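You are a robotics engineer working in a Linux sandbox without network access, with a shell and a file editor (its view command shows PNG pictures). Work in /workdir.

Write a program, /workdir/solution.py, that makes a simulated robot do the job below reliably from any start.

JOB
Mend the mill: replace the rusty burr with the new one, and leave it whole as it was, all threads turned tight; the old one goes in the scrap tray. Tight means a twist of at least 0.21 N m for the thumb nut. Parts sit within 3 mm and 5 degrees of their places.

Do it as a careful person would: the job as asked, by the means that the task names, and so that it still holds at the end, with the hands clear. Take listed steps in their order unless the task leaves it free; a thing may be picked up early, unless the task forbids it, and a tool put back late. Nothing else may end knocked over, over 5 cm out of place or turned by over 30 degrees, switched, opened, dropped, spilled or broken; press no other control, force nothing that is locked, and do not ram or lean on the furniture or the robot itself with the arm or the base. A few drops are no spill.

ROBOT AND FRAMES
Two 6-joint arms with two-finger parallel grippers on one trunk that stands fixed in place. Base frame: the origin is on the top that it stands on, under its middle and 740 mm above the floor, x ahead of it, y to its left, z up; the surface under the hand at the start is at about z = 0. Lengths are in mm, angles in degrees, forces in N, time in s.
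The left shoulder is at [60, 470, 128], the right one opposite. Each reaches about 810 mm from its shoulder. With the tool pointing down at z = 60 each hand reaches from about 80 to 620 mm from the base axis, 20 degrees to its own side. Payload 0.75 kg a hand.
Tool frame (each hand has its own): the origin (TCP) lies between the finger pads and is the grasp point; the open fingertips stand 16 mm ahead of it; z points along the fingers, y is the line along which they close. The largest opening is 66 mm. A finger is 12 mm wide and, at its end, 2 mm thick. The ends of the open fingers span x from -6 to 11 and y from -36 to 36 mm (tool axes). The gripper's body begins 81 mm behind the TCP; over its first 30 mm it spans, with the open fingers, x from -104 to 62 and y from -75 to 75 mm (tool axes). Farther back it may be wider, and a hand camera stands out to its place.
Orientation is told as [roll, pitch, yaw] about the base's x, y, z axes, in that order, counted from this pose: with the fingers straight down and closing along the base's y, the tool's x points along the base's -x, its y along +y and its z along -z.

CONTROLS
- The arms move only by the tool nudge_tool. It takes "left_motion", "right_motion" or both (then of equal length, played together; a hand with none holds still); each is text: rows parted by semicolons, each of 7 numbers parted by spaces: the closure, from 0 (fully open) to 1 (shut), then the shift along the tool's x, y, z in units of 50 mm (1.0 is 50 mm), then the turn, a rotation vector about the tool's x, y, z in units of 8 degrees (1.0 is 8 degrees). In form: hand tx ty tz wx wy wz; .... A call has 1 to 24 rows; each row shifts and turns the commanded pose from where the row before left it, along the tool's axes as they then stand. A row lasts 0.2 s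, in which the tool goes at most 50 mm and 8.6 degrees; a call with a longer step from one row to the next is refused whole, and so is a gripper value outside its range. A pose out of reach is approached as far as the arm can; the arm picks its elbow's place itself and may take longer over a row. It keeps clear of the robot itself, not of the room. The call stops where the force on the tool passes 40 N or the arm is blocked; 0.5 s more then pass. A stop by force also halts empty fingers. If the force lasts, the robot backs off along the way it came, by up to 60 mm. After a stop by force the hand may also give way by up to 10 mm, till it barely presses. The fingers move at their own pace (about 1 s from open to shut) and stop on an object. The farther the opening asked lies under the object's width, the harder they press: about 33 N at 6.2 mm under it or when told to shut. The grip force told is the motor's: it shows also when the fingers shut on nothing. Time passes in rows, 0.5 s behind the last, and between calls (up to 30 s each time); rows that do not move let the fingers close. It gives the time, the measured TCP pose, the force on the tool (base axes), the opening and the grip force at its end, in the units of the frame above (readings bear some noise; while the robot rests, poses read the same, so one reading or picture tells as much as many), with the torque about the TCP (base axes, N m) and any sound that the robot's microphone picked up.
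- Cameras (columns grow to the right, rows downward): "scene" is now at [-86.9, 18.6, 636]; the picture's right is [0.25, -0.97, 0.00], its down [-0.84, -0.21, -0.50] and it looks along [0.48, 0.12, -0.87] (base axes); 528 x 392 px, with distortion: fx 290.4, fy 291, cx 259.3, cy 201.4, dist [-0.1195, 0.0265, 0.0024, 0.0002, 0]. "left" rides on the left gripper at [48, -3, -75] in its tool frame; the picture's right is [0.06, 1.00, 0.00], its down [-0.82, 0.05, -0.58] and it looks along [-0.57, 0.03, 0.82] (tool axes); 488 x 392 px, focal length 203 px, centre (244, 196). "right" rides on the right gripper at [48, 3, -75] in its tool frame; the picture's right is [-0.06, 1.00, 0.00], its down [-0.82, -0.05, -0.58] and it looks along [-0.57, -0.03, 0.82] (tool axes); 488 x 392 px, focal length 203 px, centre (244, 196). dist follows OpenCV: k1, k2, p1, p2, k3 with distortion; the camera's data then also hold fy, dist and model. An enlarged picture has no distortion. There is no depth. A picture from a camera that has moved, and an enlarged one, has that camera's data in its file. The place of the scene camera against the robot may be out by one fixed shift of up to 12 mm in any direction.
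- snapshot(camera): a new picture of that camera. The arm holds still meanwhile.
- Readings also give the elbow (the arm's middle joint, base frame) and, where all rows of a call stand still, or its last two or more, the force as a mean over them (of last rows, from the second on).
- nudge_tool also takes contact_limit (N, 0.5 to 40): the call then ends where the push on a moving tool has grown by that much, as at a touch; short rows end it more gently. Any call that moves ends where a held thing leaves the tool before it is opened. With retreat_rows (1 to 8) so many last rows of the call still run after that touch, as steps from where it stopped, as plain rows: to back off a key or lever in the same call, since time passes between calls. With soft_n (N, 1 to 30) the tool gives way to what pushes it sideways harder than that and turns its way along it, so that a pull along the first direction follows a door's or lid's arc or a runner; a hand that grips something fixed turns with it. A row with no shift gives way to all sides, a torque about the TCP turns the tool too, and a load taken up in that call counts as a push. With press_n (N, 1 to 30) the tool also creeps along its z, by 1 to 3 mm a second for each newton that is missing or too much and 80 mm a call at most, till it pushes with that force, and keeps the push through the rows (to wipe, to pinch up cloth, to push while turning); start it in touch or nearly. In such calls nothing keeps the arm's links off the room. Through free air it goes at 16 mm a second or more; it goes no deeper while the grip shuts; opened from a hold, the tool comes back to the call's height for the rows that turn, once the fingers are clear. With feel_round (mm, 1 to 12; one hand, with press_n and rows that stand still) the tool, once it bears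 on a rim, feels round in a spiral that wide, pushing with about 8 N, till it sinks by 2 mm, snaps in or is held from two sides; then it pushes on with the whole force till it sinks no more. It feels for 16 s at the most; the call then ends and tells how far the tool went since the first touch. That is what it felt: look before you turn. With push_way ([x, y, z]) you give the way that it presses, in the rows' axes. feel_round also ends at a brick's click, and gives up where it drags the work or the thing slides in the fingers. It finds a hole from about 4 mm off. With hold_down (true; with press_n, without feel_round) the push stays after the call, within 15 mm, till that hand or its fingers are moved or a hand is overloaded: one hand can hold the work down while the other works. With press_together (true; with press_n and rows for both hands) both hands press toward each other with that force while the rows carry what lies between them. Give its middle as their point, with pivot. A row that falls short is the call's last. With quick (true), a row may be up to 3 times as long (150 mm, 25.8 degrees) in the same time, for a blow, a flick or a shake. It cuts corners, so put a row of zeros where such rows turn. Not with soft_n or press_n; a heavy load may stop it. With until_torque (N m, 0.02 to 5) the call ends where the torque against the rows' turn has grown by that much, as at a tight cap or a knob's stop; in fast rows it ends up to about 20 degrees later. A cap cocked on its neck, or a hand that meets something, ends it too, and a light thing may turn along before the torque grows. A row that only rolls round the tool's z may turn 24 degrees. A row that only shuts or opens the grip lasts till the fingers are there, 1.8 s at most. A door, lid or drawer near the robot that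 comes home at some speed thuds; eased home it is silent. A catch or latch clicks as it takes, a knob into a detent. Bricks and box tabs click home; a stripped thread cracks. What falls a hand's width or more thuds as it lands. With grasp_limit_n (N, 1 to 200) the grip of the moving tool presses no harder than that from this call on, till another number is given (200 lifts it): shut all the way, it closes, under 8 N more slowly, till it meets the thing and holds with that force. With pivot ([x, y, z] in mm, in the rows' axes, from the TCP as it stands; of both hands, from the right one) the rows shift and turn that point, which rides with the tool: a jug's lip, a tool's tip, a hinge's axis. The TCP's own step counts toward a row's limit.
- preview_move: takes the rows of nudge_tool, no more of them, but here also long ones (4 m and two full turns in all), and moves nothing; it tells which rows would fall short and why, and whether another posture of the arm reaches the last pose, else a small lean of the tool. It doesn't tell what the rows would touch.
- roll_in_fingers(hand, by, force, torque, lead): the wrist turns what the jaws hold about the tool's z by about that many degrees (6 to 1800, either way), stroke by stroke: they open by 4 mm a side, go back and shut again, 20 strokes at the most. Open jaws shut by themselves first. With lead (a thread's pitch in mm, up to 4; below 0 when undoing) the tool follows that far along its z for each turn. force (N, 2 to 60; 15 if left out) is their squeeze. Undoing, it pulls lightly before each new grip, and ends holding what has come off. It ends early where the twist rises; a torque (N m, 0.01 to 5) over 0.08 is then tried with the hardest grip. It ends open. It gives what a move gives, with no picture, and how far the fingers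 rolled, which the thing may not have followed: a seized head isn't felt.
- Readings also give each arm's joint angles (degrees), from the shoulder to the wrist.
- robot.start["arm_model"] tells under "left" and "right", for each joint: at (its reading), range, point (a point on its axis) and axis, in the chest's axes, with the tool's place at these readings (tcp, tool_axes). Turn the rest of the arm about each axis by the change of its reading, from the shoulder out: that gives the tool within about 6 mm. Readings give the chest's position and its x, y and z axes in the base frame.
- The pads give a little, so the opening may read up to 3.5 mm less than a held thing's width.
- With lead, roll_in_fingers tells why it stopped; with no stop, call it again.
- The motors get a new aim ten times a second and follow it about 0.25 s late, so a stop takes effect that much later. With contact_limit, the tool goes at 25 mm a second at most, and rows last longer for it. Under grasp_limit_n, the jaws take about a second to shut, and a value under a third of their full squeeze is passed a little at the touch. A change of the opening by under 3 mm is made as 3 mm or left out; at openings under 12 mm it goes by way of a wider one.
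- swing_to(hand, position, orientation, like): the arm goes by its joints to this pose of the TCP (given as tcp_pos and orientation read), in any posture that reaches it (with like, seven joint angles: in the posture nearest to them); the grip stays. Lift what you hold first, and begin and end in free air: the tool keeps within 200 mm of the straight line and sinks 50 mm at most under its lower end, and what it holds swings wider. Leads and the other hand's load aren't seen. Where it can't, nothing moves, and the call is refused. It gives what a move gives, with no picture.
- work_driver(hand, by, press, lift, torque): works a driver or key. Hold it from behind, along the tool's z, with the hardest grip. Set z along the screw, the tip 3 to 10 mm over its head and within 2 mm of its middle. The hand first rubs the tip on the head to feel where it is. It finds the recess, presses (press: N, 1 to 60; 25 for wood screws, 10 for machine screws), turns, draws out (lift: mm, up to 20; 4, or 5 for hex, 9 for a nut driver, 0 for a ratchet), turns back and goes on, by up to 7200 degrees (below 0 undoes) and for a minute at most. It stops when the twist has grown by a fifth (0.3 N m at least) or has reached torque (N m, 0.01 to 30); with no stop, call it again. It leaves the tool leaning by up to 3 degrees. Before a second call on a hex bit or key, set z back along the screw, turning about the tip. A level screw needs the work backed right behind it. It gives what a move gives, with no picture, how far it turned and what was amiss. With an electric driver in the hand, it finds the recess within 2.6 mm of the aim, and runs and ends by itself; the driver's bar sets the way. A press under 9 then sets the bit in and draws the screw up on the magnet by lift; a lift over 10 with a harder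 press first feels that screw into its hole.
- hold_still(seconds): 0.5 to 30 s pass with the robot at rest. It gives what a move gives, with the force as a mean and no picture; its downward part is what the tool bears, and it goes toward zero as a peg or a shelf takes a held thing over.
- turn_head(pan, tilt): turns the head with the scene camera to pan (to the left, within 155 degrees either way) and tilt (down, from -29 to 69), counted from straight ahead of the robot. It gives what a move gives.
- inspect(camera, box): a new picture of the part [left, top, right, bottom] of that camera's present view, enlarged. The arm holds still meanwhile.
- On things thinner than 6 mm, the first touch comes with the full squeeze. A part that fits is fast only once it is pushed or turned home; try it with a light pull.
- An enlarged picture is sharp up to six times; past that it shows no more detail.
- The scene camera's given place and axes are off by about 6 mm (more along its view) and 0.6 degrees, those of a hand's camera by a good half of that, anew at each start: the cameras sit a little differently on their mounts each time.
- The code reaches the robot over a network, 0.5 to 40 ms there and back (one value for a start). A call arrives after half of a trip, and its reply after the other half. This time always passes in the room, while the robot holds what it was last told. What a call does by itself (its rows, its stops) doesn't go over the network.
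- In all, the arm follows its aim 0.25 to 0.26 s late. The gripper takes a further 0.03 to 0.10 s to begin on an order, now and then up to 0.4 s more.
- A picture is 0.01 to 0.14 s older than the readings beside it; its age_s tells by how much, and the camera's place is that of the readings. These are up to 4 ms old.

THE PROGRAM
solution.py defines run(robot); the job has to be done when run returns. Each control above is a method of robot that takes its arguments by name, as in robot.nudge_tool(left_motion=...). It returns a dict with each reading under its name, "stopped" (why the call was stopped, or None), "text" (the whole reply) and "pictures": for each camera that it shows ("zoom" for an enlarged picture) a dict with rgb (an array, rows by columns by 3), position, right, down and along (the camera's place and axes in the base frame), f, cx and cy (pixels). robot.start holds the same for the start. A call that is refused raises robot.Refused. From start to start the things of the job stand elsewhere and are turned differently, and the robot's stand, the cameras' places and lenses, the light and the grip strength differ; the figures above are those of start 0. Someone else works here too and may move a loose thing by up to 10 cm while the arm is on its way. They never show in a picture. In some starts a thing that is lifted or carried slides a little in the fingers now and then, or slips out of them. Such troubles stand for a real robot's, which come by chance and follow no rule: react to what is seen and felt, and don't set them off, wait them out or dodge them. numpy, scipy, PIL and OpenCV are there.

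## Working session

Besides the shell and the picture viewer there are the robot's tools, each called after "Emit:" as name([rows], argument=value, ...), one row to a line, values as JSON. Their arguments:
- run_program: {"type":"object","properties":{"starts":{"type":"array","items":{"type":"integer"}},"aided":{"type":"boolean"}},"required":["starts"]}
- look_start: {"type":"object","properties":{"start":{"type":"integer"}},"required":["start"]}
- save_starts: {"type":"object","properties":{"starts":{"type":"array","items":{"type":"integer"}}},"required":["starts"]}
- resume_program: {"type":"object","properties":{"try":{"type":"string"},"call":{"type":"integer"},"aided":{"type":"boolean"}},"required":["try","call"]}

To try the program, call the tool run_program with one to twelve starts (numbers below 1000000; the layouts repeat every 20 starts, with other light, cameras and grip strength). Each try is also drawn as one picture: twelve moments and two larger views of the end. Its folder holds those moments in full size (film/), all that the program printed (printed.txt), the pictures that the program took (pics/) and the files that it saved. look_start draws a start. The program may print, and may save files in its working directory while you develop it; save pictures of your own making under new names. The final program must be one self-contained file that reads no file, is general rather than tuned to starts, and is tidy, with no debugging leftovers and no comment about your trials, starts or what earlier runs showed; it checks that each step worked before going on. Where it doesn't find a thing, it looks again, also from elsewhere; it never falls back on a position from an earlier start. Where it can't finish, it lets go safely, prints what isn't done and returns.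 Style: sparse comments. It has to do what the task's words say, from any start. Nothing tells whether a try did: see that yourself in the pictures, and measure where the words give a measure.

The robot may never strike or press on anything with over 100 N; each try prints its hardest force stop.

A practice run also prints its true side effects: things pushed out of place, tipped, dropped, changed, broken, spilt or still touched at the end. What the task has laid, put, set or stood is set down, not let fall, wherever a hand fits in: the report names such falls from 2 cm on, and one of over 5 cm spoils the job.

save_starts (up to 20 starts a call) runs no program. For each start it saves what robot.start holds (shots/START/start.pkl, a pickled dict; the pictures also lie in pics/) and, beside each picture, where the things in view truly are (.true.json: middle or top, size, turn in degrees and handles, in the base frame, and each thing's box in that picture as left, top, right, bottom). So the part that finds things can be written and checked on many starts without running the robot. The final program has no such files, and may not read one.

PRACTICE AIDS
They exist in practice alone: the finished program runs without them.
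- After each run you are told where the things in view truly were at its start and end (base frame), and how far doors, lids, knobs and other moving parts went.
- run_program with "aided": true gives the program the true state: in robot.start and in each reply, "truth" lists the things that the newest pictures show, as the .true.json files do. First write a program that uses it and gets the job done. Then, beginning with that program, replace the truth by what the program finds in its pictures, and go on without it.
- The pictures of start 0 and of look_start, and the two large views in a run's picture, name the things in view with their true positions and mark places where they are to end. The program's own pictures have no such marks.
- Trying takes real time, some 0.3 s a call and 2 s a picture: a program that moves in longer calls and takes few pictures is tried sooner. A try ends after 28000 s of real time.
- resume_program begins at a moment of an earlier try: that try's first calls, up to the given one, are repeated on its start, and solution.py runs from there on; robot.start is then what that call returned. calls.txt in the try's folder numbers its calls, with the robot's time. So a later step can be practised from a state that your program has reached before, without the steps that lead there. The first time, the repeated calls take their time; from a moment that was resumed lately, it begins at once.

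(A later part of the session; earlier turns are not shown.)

```bash
cd /workdir && ls && wc -l src/*.py && cat src/f_job.py
```

```text
L.sh
S.sh
T.sh
build.py
cal.pkl
cs.pkl
ed.py
exp
geo1.py
geo2.py
geo3.py
geo4.py
kin.py
lib.py
miss.py
mont.py
pics
raw.py
runs
seg.py
shapes.py
shots
solution.py
src
src_old1
src_old2
start0
t1.py
t10.py
t2.py
t3.py
t4.py
t5.py
t6.py
t7.py
t8.py
t9.py
vis.py
  219 src/a_geom.py
   39 src/b_shapes.py
  182 src/c_vision.py
  270 src/d_arm.py
   69 src/dev.py
   68 src/e_table.py
  800 src/f_job.py
 1647 total


# ---------------------------------------------------------------- the job

TIP, THREAD_START, PITCH = 198.0, 194.0, 1.0
STROKE = 320
TIGHT, AIM_TWIST, WRIST_FRICTION = 0.21, 0.29, 0.05
ANY_YAW = range(0, 360, 10)


def pinch(height, ahead, pitch=0.0, aside=0.0):
    """A grip, in the part's frame: the pads meet it at that height, that far ahead of the TCP."""
    return hand_at([0, aside, height], 0, pitch) @ upright(-3, 0, -ahead)


class Part(Thing):
    """A part of the mill, with its seat on the shaft and the heights where it can catch on the way there."""

    def __init__(self, name, shape, tint, radius, seat, gates, width, opening, grips, yaws=ANY_YAW):
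        super().__init__(name, shape, upright(z=seat))
        self.tint, self.radius, self.seat, self.gates = tint, radius, seat, gates
        self.width, self.opening, self.grips, self.yaws = width, opening, grips, yaws
        self.rest = seat
        self.centre = np.array([0, 0, shape.mid]) if yaws is ANY_YAW else np.array([41.0, 0, 5])
        self.lost = self.handled = self.balked = False

    def seated(self):
        lean = 8 if self.name == 'crank' else 5
        return (norm(self.T[:2, 3]) < 2.7 and self.seat - 4 < self.T[2, 3] < self.rest + 2.8 and tilt(self.T) < lean
                and (self.yaws is ANY_YAW or abs(bearing(self.T[:3, 0])) < 10))

    def spread(self, shift, height, lean, turning):
        return [shift, shift, height, lean, lean, 0 if self.yaws is ANY_YAW else turning]


class Job:
    def __init__(self, robot):
        self.robot, self.head = robot, Head(robot)
        self.arms = [Arm(robot, 'left'), Arm(robot, 'right')]
        self.mill = Thing('mill', MILL, np.eye(4))
        self.shaft = Thing('shaft', SHAFT, np.eye(4), self.mill)
        self.tray = Thing('scrap tray', TRAY, np.eye(4))
        self.fixed = [Thing('mast', MAST, np.eye(4))]
        self.fixed += [Thing('arm base', ARM_BASE, upright(*arm.shoulder[:2])) for arm in self.arms]
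        burr = 19, 97, (TIP, 188, 178), 37, 50, [pinch(8.5, 11, pitch) for pitch in (33, 40, 47)]
        self.old, self.new = Part('rusty burr', BURR, RUST, *burr), Part('new burr', BURR, STEEL, *burr)
        self.ring = Part('ring burr', RING, STEEL, 27, 93, (97,), 52.5, 66, [pinch(22, 5, p) for p in (25, 35, 45)])
        self.hopper = Part('hopper', HOPPER, BRASS, 52, 119, (127,), 3.5, 24,
                           [pinch(44, 9, 0, aside) for aside in (-50.5, 50.5)])
        self.crank = Part('crank', CRANK, IRON, 55, 178, (TIP, 188), 20, 38,
                          [upright(yaw=yaw) @ pinch(5, 11.5) for yaw in (0, 180)], (0,))
        self.nut = Part('thumb nut', NUT, BRASS, 14, 188, (TIP,), 26.5, 44, [pinch(10.5, 7.5)])
        self.nut.rest = THREAD_START
        self.parts = [self.old, self.new, self.ring, self.hopper, self.crank, self.nut]
        for part in self.parts:
            part.on = self.mill
        self.new.on, self.new.lost = None, True
        self.threaded = self.tight = True
        self.checked, self.map, self.part = False, None, None

    def on_mill(self):
        return [self.mill, self.shaft] + [p for p in self.parts if p.on is self.mill and not p.lost]

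    def landmarks(self):
        covered = (self.ring, self.old, self.new) if self.hopper in self.on_mill() else ()
        return [t for t in self.on_mill() if t not in covered]

    def in_sight(self):
        """All that can hide an edge."""
        return [self.mill, self.shaft] + [p for p in self.parts if not p.lost] + [a.fingers for a in self.arms]

    # ------------------------------------------------------------ moving about

    def clearance(self, T, width, apart=None):
        """The room that the hand has at T."""
        body = apply(T, HAND_BODY)
        points = np.vstack([body] + [apply(T, corners(box)) for box in finger_bulk(width).boxes])
        things = [self.mill, self.shaft, self.tray, *self.fixed]
        things += [p for p in self.parts if p is not apart and not p.lost and p.on not in self.arms]
        seated = apart is not None and norm(T[:2, 3] - self.mill.T[:2, 3]) < 60 and T[2, 3] > 100
        if body[:, 2].min() < 16 or points[:, 2].min() < -2:
            return 0.0
        return min(t.shape.distance(apply(inv(t.pose()), body if seated else points)) for t in things)

    def aloft(self, T, part=None, grip=None):
        """T at the height where the hand, with the part in that grip, passes over the mill."""
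        low = T[2, 3] - 22 if part is None else part.shape.extent(T @ inv(grip))[0]
        top = max(t.shape.extent(t.pose())[1] for t in self.on_mill() if t is not part)
        return raised(T, top + 12 - low)

    def stance(self, arm, part, T, grip, yaws):
        """The handiest pose of the tool for that grip on the part at T, or None."""
        options = []
        for yaw in yaws:
            H = T @ upright(yaw=yaw) @ grip
            swing = abs(wrap(bearing(-H[:3, 0]) - arm.azimuth(H[:3, 3])))
            lean = 180 - tilt(H)
            options.append((swing * (0.1 + lean / 100) + lean + 200 * abs(H[2, 1]), H))
        options.sort(key=lambda option: option[0])
        for room, (_, H) in product((15, 4, 1), options):
            if self.clearance(H, part.opening, part) > room and self.within_reach(arm, H, part, grip):
                return H
        return None

    def within_reach(self, arm, T, *load):
        return arm.reaches(T, self.aloft(T, *load)) and all(
            t.shape.distance(apply(inv(t.pose()), arm.forearm(T))) > 55 for t in self.on_mill() + self.fixed[:1])

    def held(self, arm):
        return next((p for p in self.parts if p.on is arm), None)

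    def travel(self, arm, T):
        """Up, across and down to T, with the other arm out of the way."""
        self.park(*(other for other in self.arms if other is not arm))
        self.fly(arm, T)

    def fly(self, arm, T):
        part = self.held(arm)
        load = (part, inv(part.T)) if part else ()
        path = [raised(P, max(0, self.aloft(P, *load)[2, 3] - P[2, 3])) for P in (arm.true, T)]
        if not arm.reaches(path[0], margin=0):
            inward = unit(np.r_[arm.shoulder[:2] - arm.true[:2, 3], 0])
            path[0] = next((P for k in range(1, 9) for P in [moved(path[0], 10 * k * inward)] if arm.reaches(P)), path[0])
        q = arm.joints_for(T)
        if q is None:
            raise Trouble('a pose is out of reach')
        if abs(q[5] - arm.q[5]) > 80:
            between = arm.chain.forward((q + arm.q) / 2 + arm.offsets)[0]
            path.insert(1, frame(between[:3, :3], (path[0][:3, 3] + path[1][:3, 3]) / 2))
        arm.move(*path, T, step=30 if part else 38)
        if part and arm.width < 1.2:
            raise Slip('the %s has slipped out' % part.name)

    def park(self, *arms):
        for arm in arms:
            T = hand_at([arm.shoulder[0] + 230, arm.shoulder[1], 300], 0)
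            if norm(gap(arm.true, T)) > 30:
                self.fly(arm, T)

    def view_pose(self, arm, target, forward, ahead, pitch=0.0, swing=0.0):
        """A pose that has the target that far ahead of the tool and forward of its axis."""
        for more, aside in product(range(0, 50, 5), (0, 20, -20)):
            T = hand_at(target, arm.azimuth(target) + swing + aside, pitch + more) @ upright(forward, 0, -ahead)
            if self.clearance(T, 66) > 15 and self.within_reach(arm, T):
                return T
        raise Trouble('no place to look from')

    # ------------------------------------------------------------ finding things

    def survey(self):
        """Finds the mill and the tray with the scene camera and maps the bare table."""
        self.park(*self.arms)
        for pan in (None, 0, 25, -25):
            if pan is not None:
                self.robot.turn_head(pan=pan, tilt=60)
            pic = self.head.look()
            if self.find_mill(pic) and self.find_tray(pic):
                self.map = Map(pic)
                self.arms.sort(key=lambda arm: norm(arm.shoulder[:2] - self.mill.T[:2, 3]))
                return
        raise Trouble('the mill or the scrap tray was not found')

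    def find_mill(self, pic):
        mill = self.mill
        things = [t for t in self.landmarks() if t is not self.crank]
        if self.map is None:
            places = [upright(x, y) for x in range(120, 500, 80) for y in range(-400, 401, 80)]
            start = seek(pic, mill, [self.hopper, self.nut], places, 28)[0][1]
            guesses = [start @ upright(yaw=a) for a in range(0, 90, 10)]
        else:
            guesses = [moved(erect(mill.T), [x, y, -mill.T[2, 3], 0, 0, a])
                       for x, y, a in product((-70, 0, 70), (-70, 0, 70), range(-40, 41, 10))]
        mill.T = seek(pic, mill, things, guesses, 22)[0][1]
        spread = {mill: [15, 15, 10, 0.6, 0.6, 5]}
        fit([pic], spread, things)
        near = self.head.look(apply(mill.T, [0, 0, 110]), 2.8)
        fit([near], spread, things, widths=(6, 4, 2.5, 1.5, 1))
        found = share(*things) > 0.45
        if self.map is None:
            options = []
            for T in [mill.T @ upright(yaw=a) for a in range(0, 360, 90)]:
                mill.T = T
                fit([near], {mill: [0.3] * 6}, [self.crank], things, (2, 1.2))
                options.append((share(self.crank), T))
            mill.T = max(options, key=lambda option: option[0])[1]
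            log('crank', [round(o[0], 2) for o in options])  #DEV
        note('mill', [near], self.on_mill(), share(*things), mill.T[:3, 3], bearing(mill.T[:3, 0]), tilt(mill.T))  #DEV
        if found:
            level = erect(mill.T)
            level[2, 3] = 0
            correction = level @ inv(mill.T)
            self.head.error, pic.T, mill.T = correction @ self.head.error, correction @ pic.T, level
        return found

    def find_tray(self, pic):
        T = Map(pic, 18).tray()
        if T is not None:
            self.tray.T = T
        return T is not None

    def calibrate(self, arm):
        """Learns the arm's errors from views of the mill, which the scene camera checks has stayed put."""
        for _ in range(3):
            if arm.views:
                return
            self.park(*self.arms)
            for yaw in np.array([45, 0, -45]) * -np.sign(arm.shoulder[1]):
                arm.move(hand_at(arm.true[:3, 3], yaw))
                if arm.find_mount():
                    break
            self.survey()
            anchor = self.mill.T
            for forward, ahead, pitch in ((130, 150, 0), (140, 100, 25), (30, 110, 0)):
                self.travel(arm, self.view_pose(arm, apply(anchor, [0, 0, 150]), forward, ahead, pitch))
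                information = self.measure(arm, 120, 1.8, [8, 8, 8, 3, 3, 3], 20 if arm.views else 45)
                if information is not None:
                    arm.learn(self.mill.T, information, anchor, MILL.mid)
                self.mill.T = anchor
            self.survey()
            if len(arm.views) < 2 or norm(gap(anchor, self.mill.T)) > 4:
                arm.views = []
        if not arm.views:
            raise Trouble('the %s hand does not see the mill' % arm.hand)

    def measure(self, arm, height, zoom, spread, reach=0, free=None):
        """Fits the mill, and any free parts, to the hand camera's pictures; None if it isn't there."""
        mill, things, others = self.mill, self.landmarks(), self.in_sight()
        wide, part, free = arm.look(), self.held(arm), {mill: spread, **(free or {})}
        if reach:
            guesses = [mill.T @ upright(yaw=a) for a in (0, -4, 4, -8, 8)]
            mill.T = seek(wide, mill, things, guesses, reach, others, level=False)[0][1]
        fit([wide], {mill: spread}, things, others)
        near = arm.look(apply(mill.T, [0, 0, height]), zoom)
        if part:
            self.measure_held(arm, part, [wide, near])
        information = fit([wide, near], free, things, others, (2.5, 1.5, 1, 1))
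        note('sight', [wide, near], things + [part] * bool(part), 'all %.2f' % share(*things), ' '.join('%s %.2f' % (t.name[:3], share(t)) for t in things), mill.T[:3, 3], rotvec(mill.T[:3, :3]), *['%s %s' % (t.name, gap(np.eye(4), t.T).round(1)) for t in free if t is not mill], others=others)  #DEV
        return information if share(*things) > 0.4 else None

    def sight(self, arm, height, zoom=2.0, free=None):
        """Brings the mill's pose, as this hand sees it at that height, up to date."""
        kept = {t: t.T for t in self.on_mill()}
        for spread, reach in (([3, 3, 2, 0.4, 0.4, 0.5], 0), ([8, 8, 3, 0.5, 0.5, 3], 50)):
            if self.measure(arm, height, zoom, spread, reach, free) is not None:
                self.mill.T = erect(self.mill.T, height)
                return
            for thing, T in kept.items():
                thing.T = T
        raise Astray('the mill is not where it was')

    def measure_held(self, arm, part, pics):
        """Fits the part's pose in the fingers; it may have slid or swung."""
        others, kept = self.in_sight(), part.T
        spread = {part: part.spread(1.5, 1.5, 3, 2)}
        fit(pics, spread, [part], others)
        best = share(part), part.T
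        if best[0] < 0.7:
            swings = [arm.true @ jog(np.eye(4), np.array([0, 0, slid, 0, a, 0]), 10) @ kept
                      for a in (0, -10, 10, -22, 22) for slid in (0, 5)]
            for _, T in seek(pics[0], part, [part], swings, 15, others, level=False)[:3]:
                part.T = inv(arm.true) @ T
                fit(pics, spread, [part], others)
                best = max(best, (share(part) - 0.04, part.T), key=lambda b: b[0])
        part.T = best[1] if best[0] > 0.3 else kept
        log('held', part.name, best[0], gap(kept, part.T), 'at', part.T[:3, 3])  #DEV

    def floor_under(self, pic, uv, height):
        """Where the middle of a loose thing at that pixel is, on the mill's lid or else on the table."""
        p = pic.on_level(uv, 93 + height)
        on_lid = np.abs(apply(inv(self.mill.T), p)[:2]).max() < 63
        return p if on_lid else pic.on_level(uv, 3 + height)

    def recognise(self, pics, part, uv, reach):
        """The part's best pose near that pixel of the last picture, however it lies, and its score."""
        if part.yaws is ANY_YAW:
            turns = [(0, 0), (180, 0), *product((22, 45), range(0, 360, 30)), *product((68, 90, 120, 150), range(0, 360, 20))]
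            turns = [turn([0, 0, yaw]) @ turn([0, lean, 0]) for lean, yaw in turns]
        else:
            turns = [turn([0, 0, yaw]) @ turn([roll, 0, 0]) for roll in (0, 90, -90, 180) for yaw in range(0, 360, 10)]
< truncated lines 327-513 >
...ap.room[::5, ::5].ravel()
        away = lambda p: np.linalg.norm(xy - p[:2], axis=1)
        room = np.minimum(room, away(arm.shoulder) - 150)
        cost = away(self.mill.T[:3, 3]) + 0.5 * np.abs(away(arm.shoulder) - 340)
        for other in self.parts:
            if other.on is None and other is not part and not other.lost:
                room = np.minimum(room, away(apply(other.T, other.centre)) - other.radius)
        for thing in (self.new, self.tray):
            cost += np.maximum(0, 150 + part.radius - away(thing.pose()[:3, 3])) * (3 if part is self.hopper else 1)
        cost += 3 * np.maximum(0, part.radius + 55 - room) + 3 * np.maximum(0, 210 - away(self.mill.T[:3, 3]))
        fits = np.flatnonzero(room > max(part.radius + 22, 50))
        for k in fits[np.argsort(cost[fits])][:400]:
            H = self.stance(arm, part, upright(*xy[k]), upright(-part.centre[0]) @ grip, range(0, 360, 20))
            if H is not None and self.clearance(H, part.opening, part) > 20 and all(
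                    self.map.room[self.map.cell(p)] > 6 for p in apply(H, [[-110, y, -81] for y in (-75, 0, 75)])):
                return H
        raise Trouble('no room to lay down the %s' % part.name)

    def lay_aside(self, arm, part):
        H = self.free_spot(arm, part, inv(part.T))
        self.travel(arm, raised(H, 30))
        self.touch_down(arm, part, H)

    def scrap(self, arm, part):
        for _ in range(3):
            place = raised(self.tray.T, 4)
            H = self.stance(arm, part, place, inv(part.T), ANY_YAW)
            if H is None:
                raise Trouble('the scrap tray is out of reach')
            self.travel(arm, raised(H, 70))
            if self.see_tray(arm) and norm(self.tray.T[:2, 3] - place[:2, 3]) < 25:
                break
        else:
            raise Astray('the scrap tray is not where it was')
        H = moved(H, self.tray.T[:3, 3] - place[:3, 3] + [0, 0, 4])
        arm.move(raised(H, 30), step=15)
        self.touch_down(arm, part, H)
        self.attach(part)

    def see_tray(self, arm):
        pic, tray, others = arm.look(), self.tray, self.in_sight()
        kept = tray.T
        guesses = [moved(kept, [x, y, 0, 0, 0, a]) for x, y, a in product((-60, 0, 60), (-60, 0, 60), range(-30, 31, 10))]
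        red = Map(pic, 15)
        inside = np.array([*product((-35, 0, 35), (-25, 0, 25), [0])], float)
        mask = red.tinted(RED)
        ranked = [(score + np.mean([mask[red.cell(p)] for p in apply(T, inside)]), T)
                  for score, T in seek(pic, tray, [tray], guesses, 40, others)]
        score, tray.T = max(ranked, key=lambda r: r[0])
        fit([pic], {tray: [8, 8, 1, 0, 0, 6]}, [tray], others)
        note('tray', [pic], [tray], score, share(tray), gap(kept, tray.T), others=others)  #DEV
        if score < 0.8:
            tray.T = kept
        return score >= 0.8

    # ------------------------------------------------------------ putting parts on the shaft

    def slide_on(self, arm, part):
        """Threads the held part on the shaft, looking before each narrow place, and lets it go on its seat."""
        H = self.stance(arm, part, self.mill.T @ upright(z=part.seat), inv(part.T), part.yaws)
        if H is None:
            raise Trouble('the %s cannot be brought to the mill' % part.name)
        self.travel(arm, raised(H, TIP + 14 - part.seat))
        self.sight(arm, TIP)
        arm.settle(self.on_axis(part, TIP + 8), 1.2)
        if part.gates[0] < TIP:
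            self.feed(arm, part, part.gates[0] + 9)
        for _ in range(6):
            self.sight(arm, min(self.height(part), TIP), 2.5 if part.gates[0] == TIP else 1.4)
            if self.feed(arm, part, part.rest - 7):
                break
            arm.move(raised(arm.true, 7), step=4, free=False)
        else:
            raise Stuck('the %s does not go on' % part.name)
        log('seated', part.name, gap(self.mill.T, part.pose()))  #DEV
        self.let_go(arm, part, self.mill)
        if not self.inspect(arm, part):
            raise Slip('the %s is not on the shaft' % part.name)

    def feed(self, arm, part, lowest):
        """Lowers the held part along the shaft, stirring it where it catches; tells whether it got down."""
        T, z, stirs = self.on_axis(part, 0), self.height(part), 0
        arm.begin_descent()
        while z > lowest:
            fine = any(-20 < z - gate < 11 for gate in part.gates) or z < part.rest + 10
            z = max(lowest, z - (2.5 if fine else 7))
            load = arm.sink(raised(T, z), z > part.gates[-1] - 3)
            if load > (2 if fine else 3.5):
                log('bears', part.name, load, stirs, arm.trim, gap(self.mill.T, part.pose()))  #DEV
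                if self.height(part) < part.rest + min(4.5, 0.6 * (part.gates[-1] - part.rest)):
                    return True
                stirs += 1
                rock = part is self.crank
                if stirs > 5 or all(arm.stir(radius, radius * rock) > load - 0.8 for radius in (3, 4.5)):
                    return False
        return True

    def inspect(self, arm, part):
        """Measures where the part is on the shaft; tells whether it is there at all."""
        part.on, part.lost = self.mill, True
        self.travel(arm, self.view_pose(arm, apply(self.mill.T, [0, 0, part.seat + 15]), 70, 110, 15))
        others, best = self.in_sight(), (0.0, part.T)
        self.sight(arm, part.seat + 15, 1.3)
        pics = [arm.look(apply(self.mill.T, [0, 0, part.seat + 15]), 2.0 if part.radius < 30 else 1.3)]
        heights = (THREAD_START, part.seat, TIP) if part is self.nut else (part.seat, *part.gates)
        for z, yaw in product(heights, [0] if part.yaws is ANY_YAW else range(0, 360, 10)):
            part.T = upright(z=z, yaw=yaw)
            fit(pics, {part: part.spread(2, 2, 4, 4)}, [part], others, (5, 3, 2, 1.3, 1))
            best = max(best, (share(part), part.T), key=lambda b: b[0])
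            if best[0] > 0.7:
                break
        part.T, part.lost = best[1], best[0] < 0.5
        note('inspect', pics, [part], part.name, best[0], gap(np.eye(4), part.T), part.seated(), others=others)  #DEV
        tlog(part, self.mill)  #DEV
        if part.seated() and part is not self.nut:
            part.T = part.T if part is self.crank else erect(part.T, part.shape.mid)
            part.T[2, 3] = part.seat
        return not part.lost

    # ------------------------------------------------------------ the thumb nut

    def over_nut(self, arm, way):
        """The tool's pose on the nut at the start of a stroke."""
        p = apply(self.mill.T, [0, 0, self.nut.T[2, 3] + 19])
        return hand_at(p, arm.azimuth(p) + way * STROKE / 2)

    def meet_nut(self, arm, way):
        arm.closure = 1 - 40 / 66
        self.travel(arm, raised(self.over_nut(arm, way), 22))
        self.see_nut(arm)
        arm.settle(raised(self.over_nut(arm, way), 14), 1.2)

    def see_nut(self, arm):
        self.sight(arm, TIP, 2.5, {self.nut: [0.5, 0.5, 3, 1, 1, 0], self.crank: [0.1, 0.1, 0, 1, 3, 1]})

    def grip_nut(self, arm, way):
        arm.settle(self.over_nut(arm, way), 0.8, 3, step=6)
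        arm.grip(0)
        if abs(arm.width - self.nut.width) > 3.5:
            raise Slip('the fingers missed the thumb nut')

    def stroke(self, arm, way, press=0.0, **options):
        """One turn of the wrist with the nut in the fingers; tells whether it went all the way."""
        self.grip_nut(arm, way)
        advance, q = way * PITCH * STROKE / 360, arm.q[5]
        whole = arm.roll(way * STROKE, advance + press, **options)
        self.nut.T = raised(self.nut.T, -PITCH * (arm.q[5] - q) / 360)
        tlog(self.nut, self.crank)  #DEV
        return whole

    def wind_back(self, arm, way):
        arm.grip(40)
        arm.roll(-way * STROKE / 2 - arm.q[5])

    def unscrew(self, arm):
        self.meet_nut(arm, -1)
        for count in range(14):
            loose = self.nut.T[2, 3] > THREAD_START - 0.5
            self.stroke(arm, -1)
            self.nut.T[2, 3] = min(self.nut.T[2, 3], THREAD_START)
            if loose:
                break
            self.wind_back(arm, -1)
            if count % 2 == 0:
                self.see_nut(arm)
        self.threaded = False
        self.leave_nut(arm)

    def leave_nut(self, arm):
        arm.grip(self.nut.opening)
        arm.move(raised(arm.true, 25), step=10)

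    def screw_on(self, arm):
        nut = self.nut
        self.meet_nut(arm, 1)
        self.threaded = True
        for _ in range(14):
            z = nut.T[2, 3]
            press, rate = (1.5 if z > THREAD_START - 1.5 else 0), (10 if z < nut.seat + 1.6 else 23.9)
            if not self.stroke(arm, 1, press, rate=rate, until_torque=0.1):
                self.wind_back(arm, 0)
                self.see_nut(arm)
                if nut.T[2, 3] > nut.seat + 3:
                    self.unscrew(arm)
                    raise Stuck('the thumb nut binds on its thread')
                if self.tighten(arm):
                    self.tight = True
                    return self.leave_nut(arm)
            self.wind_back(arm, 1)
            self.see_nut(arm)
        raise Stuck('the thumb nut does not come tight')

    def tighten(self, arm):
        """Turns the nut in small steps till the wrist feels it tight, short of where the pads would slip."""
        self.grip_nut(arm, 0)
        twists = []
        while len(twists) < 24 and sum(t > 0.2 for t in twists) < 7:
            arm.roll(2)
            twists.append(-np.mean([arm.feel() for _ in range(2)]) - WRIST_FRICTION)
            log('tighten', arm.q[5], twists[-1], arm.width)  #DEV
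            tlog(self.nut, self.mill)  #DEV
            if min(twists[-2:]) > AIM_TWIST:
                break
        return max(twists) > TIGHT + 0.03

    # ------------------------------------------------------------ the order of the work

    def kept(self):
        """The parts that are on the mill as they should end."""
        kept = []
        for part, wanted in zip(self.on_mill()[2:], self.parts[1:]):
            if part is not wanted or not part.seated():
                break
            kept.append(part)
        return kept

    def goal(self, part):
        """Where the part goes next; None is the bare table."""
        if part is self.old:
            return raised(self.tray.T, 4)
        below = [p for p in self.on_mill()[2:] if p is not part]
        ready = below == self.kept()[:len(below)] and part is self.parts[1 + len(below)] and self.old.on is self.tray
        return self.mill.T @ upright(z=part.seat) if ready and not part.balked else None

    def fetch(self, part):
        self.part = part
        arm, grip = self.choose(part, self.goal(part))
        self.calibrate(arm)
        self.take(arm, part, grip)

    def deliver(self, arm, part):
        self.part, goal = part, self.goal(part)
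        if goal is None or self.stance(arm, part, goal, inv(part.T), part.yaws) is None:
            self.lay_aside(arm, part)
        elif part is self.old:
            self.scrap(arm, part)
        else:
            self.slide_on(arm, part)

    def work_nut(self, work):
        self.part, self.tight = self.nut, False
        for arm in self.arms:
            if self.within_reach(arm, raised(self.over_nut(arm, 0), 22)):
                self.calibrate(arm)
                return work(arm)
        raise Trouble('the thumb nut is out of reach')

    def step(self):
        """Does the next thing that is needed; tells whether there was one."""
        stack, kept = self.on_mill()[2:], self.kept()
        held = [p for p in self.parts if p.on in self.arms]
        lost = [p for p in self.parts if p.lost]
        self.part = None
        if held:
            self.deliver(held[0].on, held[0])
        elif lost:
            self.search(lost[0])
        elif stack != kept and self.nut in stack and self.threaded:
            self.work_nut(self.unscrew)
        elif stack != kept:
            self.fetch(stack[-1])
        elif self.old.on is not self.tray:
            self.fetch(self.old)
        elif self.nut not in kept:
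            self.part = part = self.parts[1 + len(kept)]
            part.balked = False
            self.fetch(part)
        elif not self.tight:
            self.work_nut(self.screw_on)
        elif not self.checked:
            self.checked = self.old.lost = True
        else:
            return False
        return True

    def recover(self, trouble):
        """Gets the hand clear and finds out how things stand."""
        if isinstance(trouble, Astray):
            return self.survey()
        part = self.part
        for arm in self.arms:
            held = self.held(arm)
            if held and arm.width > 1.2 and not isinstance(trouble, Slip):
                held.balked = True
                if norm(held.pose()[:2, 3] - self.mill.T[:2, 3]) < 8:
                    self.draw_off(arm, held)
            elif part and (held or norm(arm.true[:3, 3] - part.pose()[:3, 3]) < 150):
                near = norm(part.pose()[:2, 3] - self.mill.T[:2, 3]) < 60
                part.put_on(None)
                arm.grip(max(arm.width, min(arm.width + 14, part.opening)))
                arm.move(raised(arm.true, 30), step=10)
                if near:
                    self.inspect(arm, part)
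                else:
                    part.lost = True

    def mend(self):
        troubles = []
        for _ in range(150):
            try:
                if troubles and troubles[-1]:
                    self.recover(troubles[-1])
                    troubles.append(None)
                checkpoint(self, 'step%d' % DEV['calls'])  #DEV
                if not self.step():
                    return
            except Trouble as trouble:
                print(trouble)
                log('TROUBLE', type(trouble).__name__, trouble, self.part and self.part.name)  #DEV
                tlog(*self.parts, self.mill)  #DEV
                troubles.append(trouble)
                if [str(t) for t in troubles].count(str(trouble)) > (1 if type(trouble) is Trouble else 5):
                    return

    def finish(self):
        """Sets down what is still held, takes the hands away and tells what is not done."""
        for arm in self.arms:
            try:
                if self.held(arm):
                    self.lay_aside(arm, self.held(arm))
                arm.grip(max(arm.width, min(arm.width + 14, 66)))
                self.park(arm)
            except Trouble as trouble:
                print(trouble)
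        undone = ['the %s is not in its place' % p.name for p in self.parts[1:] if p not in self.kept()]
        undone += ['the thumb nut is not tight'] * (not self.tight)
        undone += ['the rusty burr is not seen in the scrap tray'] * (self.old.on is not self.tray)
        print('Not done: ' + '; '.join(undone) if undone else 'The mill is mended.')


def run(robot):
    job = Job(robot)
    job.mend()
    job.finish()
```

```bash
cd /workdir && sed -n 235,440p src/f_job.py
```

```text
            self.measure_held(arm, part, [wide, near])
        information = fit([wide, near], free, things, others, (2.5, 1.5, 1, 1))
        note('sight', [wide, near], things + [part] * bool(part), 'all %.2f' % share(*things), ' '.join('%s %.2f' % (t.name[:3], share(t)) for t in things), mill.T[:3, 3], rotvec(mill.T[:3, :3]), *['%s %s' % (t.name, gap(np.eye(4), t.T).round(1)) for t in free if t is not mill], others=others)  #DEV
        return information if share(*things) > 0.4 else None

    def sight(self, arm, height, zoom=2.0, free=None):
        """Brings the mill's pose, as this hand sees it at that height, up to date."""
        kept = {t: t.T for t in self.on_mill()}
        for spread, reach in (([3, 3, 2, 0.4, 0.4, 0.5], 0), ([8, 8, 3, 0.5, 0.5, 3], 50)):
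            if self.measure(arm, height, zoom, spread, reach, free) is not None:
                self.mill.T = erect(self.mill.T, height)
                return
            for thing, T in kept.items():
                thing.T = T
        raise Astray('the mill is not where it was')

    def measure_held(self, arm, part, pics):
        """Fits the part's pose in the fingers; it may have slid or swung."""
        others, kept = self.in_sight(), part.T
        spread = {part: part.spread(1.5, 1.5, 3, 2)}
        fit(pics, spread, [part], others)
        best = share(part), part.T
        if best[0] < 0.7:
            swings = [arm.true @ jog(np.eye(4), np.array([0, 0, slid, 0, a, 0]), 10) @ kept
                      for a in (0, -10, 10, -22, 22) for slid in (0, 5)]
            for _, T in seek(pics[0], part, [part], swings, 15, others, level=False)[:3]:
                part.T = inv(arm.true) @ T
                fit(pics, spread, [part], others)
                best = max(best, (share(part) - 0.04, part.T), key=lambda b: b[0])
        part.T = best[1] if best[0] > 0.3 else kept
        log('held', part.name, best[0], gap(kept, part.T), 'at', part.T[:3, 3])  #DEV

    def floor_under(self, pic, uv, height):
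        """Where the middle of a loose thing at that pixel is, on the mill's lid or else on the table."""
        p = pic.on_level(uv, 93 + height)
        on_lid = np.abs(apply(inv(self.mill.T), p)[:2]).max() < 63
        return p if on_lid else pic.on_level(uv, 3 + height)

    def recognise(self, pics, part, uv, reach):
        """The part's best pose near that pixel of the last picture, however it lies, and its score."""
        if part.yaws is ANY_YAW:
            turns = [(0, 0), (180, 0), *product((22, 45), range(0, 360, 30)), *product((68, 90, 120, 150), range(0, 360, 20))]
            turns = [turn([0, 0, yaw]) @ turn([0, lean, 0]) for lean, yaw in turns]
        else:
            turns = [turn([0, 0, yaw]) @ turn([roll, 0, 0]) for roll in (0, 90, -90, 180) for yaw in range(0, 360, 10)]
        guesses, others = [], self.in_sight()
        for R in turns:
            T = frame(R, -R @ part.centre)
            guesses.append(moved(T, self.floor_under(pics[-1], uv, -part.shape.extent(T)[0])))
        found = seek(pics[-1], part, [part], guesses, reach, others)
        options = []
        for _, T in found[:7] + [next(f for f in found if tilt(f[1]) < 1)]:
            part.T = T
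            fit(pics, {part: part.spread(5, 5, 10, 8)}, [part], others, (5, 3, 2, 1.3, 1))
            options.append((share(part) + 0.05 * (tilt(part.T) < 30), part.T))
        score, part.T = max(options, key=lambda option: option[0])
        note('recognise', pics, [part], part.name, score, part.T[:3, 3], tilt(part.T), [(round(s, 2), round(tilt(T))) for s, T in options], others=others)  #DEV
        return score

    def pick_out(self, camera, part, likely, count):
        """Tries the patches of the part's tint in that camera's view; tells whether one is the part."""
        wide = camera.look()
        seen = Map(wide, part.centre[2])
        blobs = [(score - (norm(xy - likely[:2]) / 600 if likely is not None else 0), xy)
                 for score, xy in seen.blobs(part.tint, min(part.radius, 18 if part is self.crank else 52))
                 if self.map.top[self.map.cell(xy)] or norm(xy - self.mill.T[:2, 3]) < 190]
        best = 0.0, part.T
        for _, xy in sorted(blobs, key=lambda blob: -blob[0])[:count]:
            p = np.r_[xy, part.centre[2]]
            size = wide.f * part.radius / norm(p - wide.T[:3, 3])
            near = camera.look(p, np.clip(70 / size, 1.2, 6))
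            reach = int(size * near.f / wide.f * (1.0 if part is self.crank else 0.6))
            score = self.recognise([near], part, near.project(p), reach)
            best = max(best, (score, part.T), key=lambda b: b[0])
            if score > 0.7:
                break
        part.T = best[1]
        return best[0] > 0.55

    def search(self, part):
        """Looks for a part whose place is not known: from the head, then from the hands."""
        likely = part.pose()[:3, 3] if part.handled else None
        part.put_on(None)
        self.survey()
        if part is self.old and self.in_tray(part) or any(
                self.pick_out(camera, part, likely, count) for camera, count in self.lookouts()):
            part.lost = False
            self.attach(part)
        else:
            raise Trouble('the %s was not found' % part.name)

    def in_tray(self, part):
        middle = apply(self.tray.T, [0, 0, 18])
        pic = self.head.look(middle, 6)
        return self.recognise([pic], part, pic.project(middle), 110) > 0.6

    def lookouts(self):
        """Aims one camera after another at the table."""
        yield self.head, 4
        for pan, down in ((35, 66), (-35, 66), (80, 66), (-80, 66), (0, 60)):
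            self.robot.turn_head(pan=pan, tilt=down)
            yield self.head, 3
        for arm, (x, y) in product(self.arms, ((0, 0), (90, 0), (0, 130), (0, -130), (-130, 0), (60, 300), (60, -300))):
            try:
                self.calibrate(arm)
                self.travel(arm, self.view_pose(arm, self.mill.T[:3, 3] + [x, y, 0], 20, 270, 10))
            except Trouble:
                continue
            yield arm, 3

    def attach(self, part):
        """Notes whether a part that was found is round the shaft or in the tray."""
        middle = apply(part.pose(), [0, 0, part.shape.mid])
        at_mill, at_tray = apply(inv(self.mill.T), middle), apply(inv(self.tray.T), middle)
        bore = min(r for r, _ in part.shape.profile or [(4, 0)])
        if norm(at_mill[:2]) < bore + 3 and tilt(part.pose()) < 30:
            part.put_on(self.mill)
        elif part is self.old and (np.abs(at_tray) < [48, 38, 30]).all():
            part.put_on(self.tray)

    # ------------------------------------------------------------ taking and laying down

    def choose(self, part, goal):
        """An arm and a grip that take the part from where it is, if possible all the way to the goal."""
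        for goal, arm, grip in product((goal, None), self.arms, part.grips):
            if self.stance(arm, part, part.pose(), grip, part.yaws) is not None and \
                    (goal is None or self.stance(arm, part, goal, grip, part.yaws) is not None):
                return arm, grip
        raise Trouble('the %s is out of reach' % part.name)

    def locate(self, arm, part):
        """Measures a loose part from above it."""
        others, wide = self.in_sight(), arm.look()
        part.T = seek(wide, part, [part], [part.T], 25, others)[0][1]
        middle = apply(part.T, part.centre)
        pics = [wide, arm.look(middle, np.clip(norm(middle - wide.T[:3, 3]) / part.radius / 2.2, 1.3, 4))]
        fit(pics, {part: part.spread(5, 5, 5, 5)}, [part], others, (6, 4, 2.5, 1.5, 1))
        note('locate', pics, [part], part.name, share(part), part.T[:3, 3], tilt(part.T), others=others)  #DEV
        if share(part) < 0.5 and self.recognise(pics[:1], part, wide.project(middle), 30) < 0.55:
            raise Slip('the %s is not where it was' % part.name)

    def take(self, arm, part, grip):
        """Looks at the part from above, grips it and lifts it clear."""
        mounted = part.on is self.mill
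        for attempt in range(4):
            H = self.stance(arm, part, part.pose(), grip, part.yaws)
            if H is None:
                raise Slip('the %s lies awkwardly' % part.name)
            hover = raised(H, 25 if mounted else 55)
            if mounted and not attempt:
                hover[2, 3] = max(hover[2, 3], self.aloft(hover)[2, 3])
            if attempt and norm(gap(arm.true, hover)[:3]) < 8 and norm(gap(arm.true, hover)[3:]) < 25:
                break
            if attempt and norm(gap(arm.true, hover)) < 45:
                arm.move(hover, step=15)
            else:
                arm.closure = 1 - part.opening / 66
                self.travel(arm, hover)
            if mounted:
                self.sight(arm, part.T[2, 3] + part.shape.mid, free={part: part.spread(0.7, 1, 2, 1)})
            else:
                self.locate(arm, part)
        arm.settle(raised(H, 14), 1.2)
        arm.settle(H, 1.0, 3, step=6)
        arm.grip(0)
        tlog(part)  #DEV
        if abs(arm.width - part.width) > 2 + part.width / 20:
            raise Slip('the fingers missed the %s' % part.name)
        part.put_on(arm)
        part.handled, part.balked = True, False
        part.T[1, 3] = inv(grip)[1, 3]
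        if mounted:
            self.draw_off(arm, part)
        else:
            arm.move(raised(arm.true, 30), step=10)

    def on_axis(self, part, z):
        """The tool's pose that has the held part on the shaft's axis at that height."""
        yaw = bearing((inv(self.mill.T) @ part.pose())[:3, 0]) if part.yaws is ANY_YAW else 0
        return self.mill.T @ upright(0, 0, z, yaw) @ inv(part.T)

    def height(self, part):
        return float((inv(self.mill.T) @ part.pose())[2, 3])

    def draw_off(self, arm, part):
        """Slides the held part up the shaft, rocking it where it binds."""
        here = inv(self.mill.T) @ part.pose()
        level = self.mill.T @ erect(here, part.shape.mid) @ inv(part.T)
        if tilt(here) > 1.5:
            arm.move(level, step=4, free=False)
        snug = part in (self.crank, self.nut)
        rise, rocks = 0.0, [0, 0] if part is self.nut else [1.5, -1.5, 3, -3]
        while self.height(part) < TIP + 2:
            rise += 4 if rise < 8 or snug else 12
            arm.move(raised(level, rise), step=6, free=False)
            while arm.miss()[2] < (-5.5 if snug else -11):
                if not rocks:
                    arm.move(raised(arm.true, -2), free=False)
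                    self.set_down(arm, part, arm.goal, self.height(part) - part.seat, self.mill)
                    self.threaded = part is self.nut
                    raise Stuck('the %s does not come off' % part.name)
                rock = jog(np.eye(4), np.array([0, 0, 0, 0, rocks.pop(0), 0]), 10)
                arm.move(raised(level @ rock, rise - 4), raised(level @ rock, rise), step=3, free=False)

    def touch_down(self, arm, part, H):
        """Stands the held part upright where it would be with the tool at H."""
```

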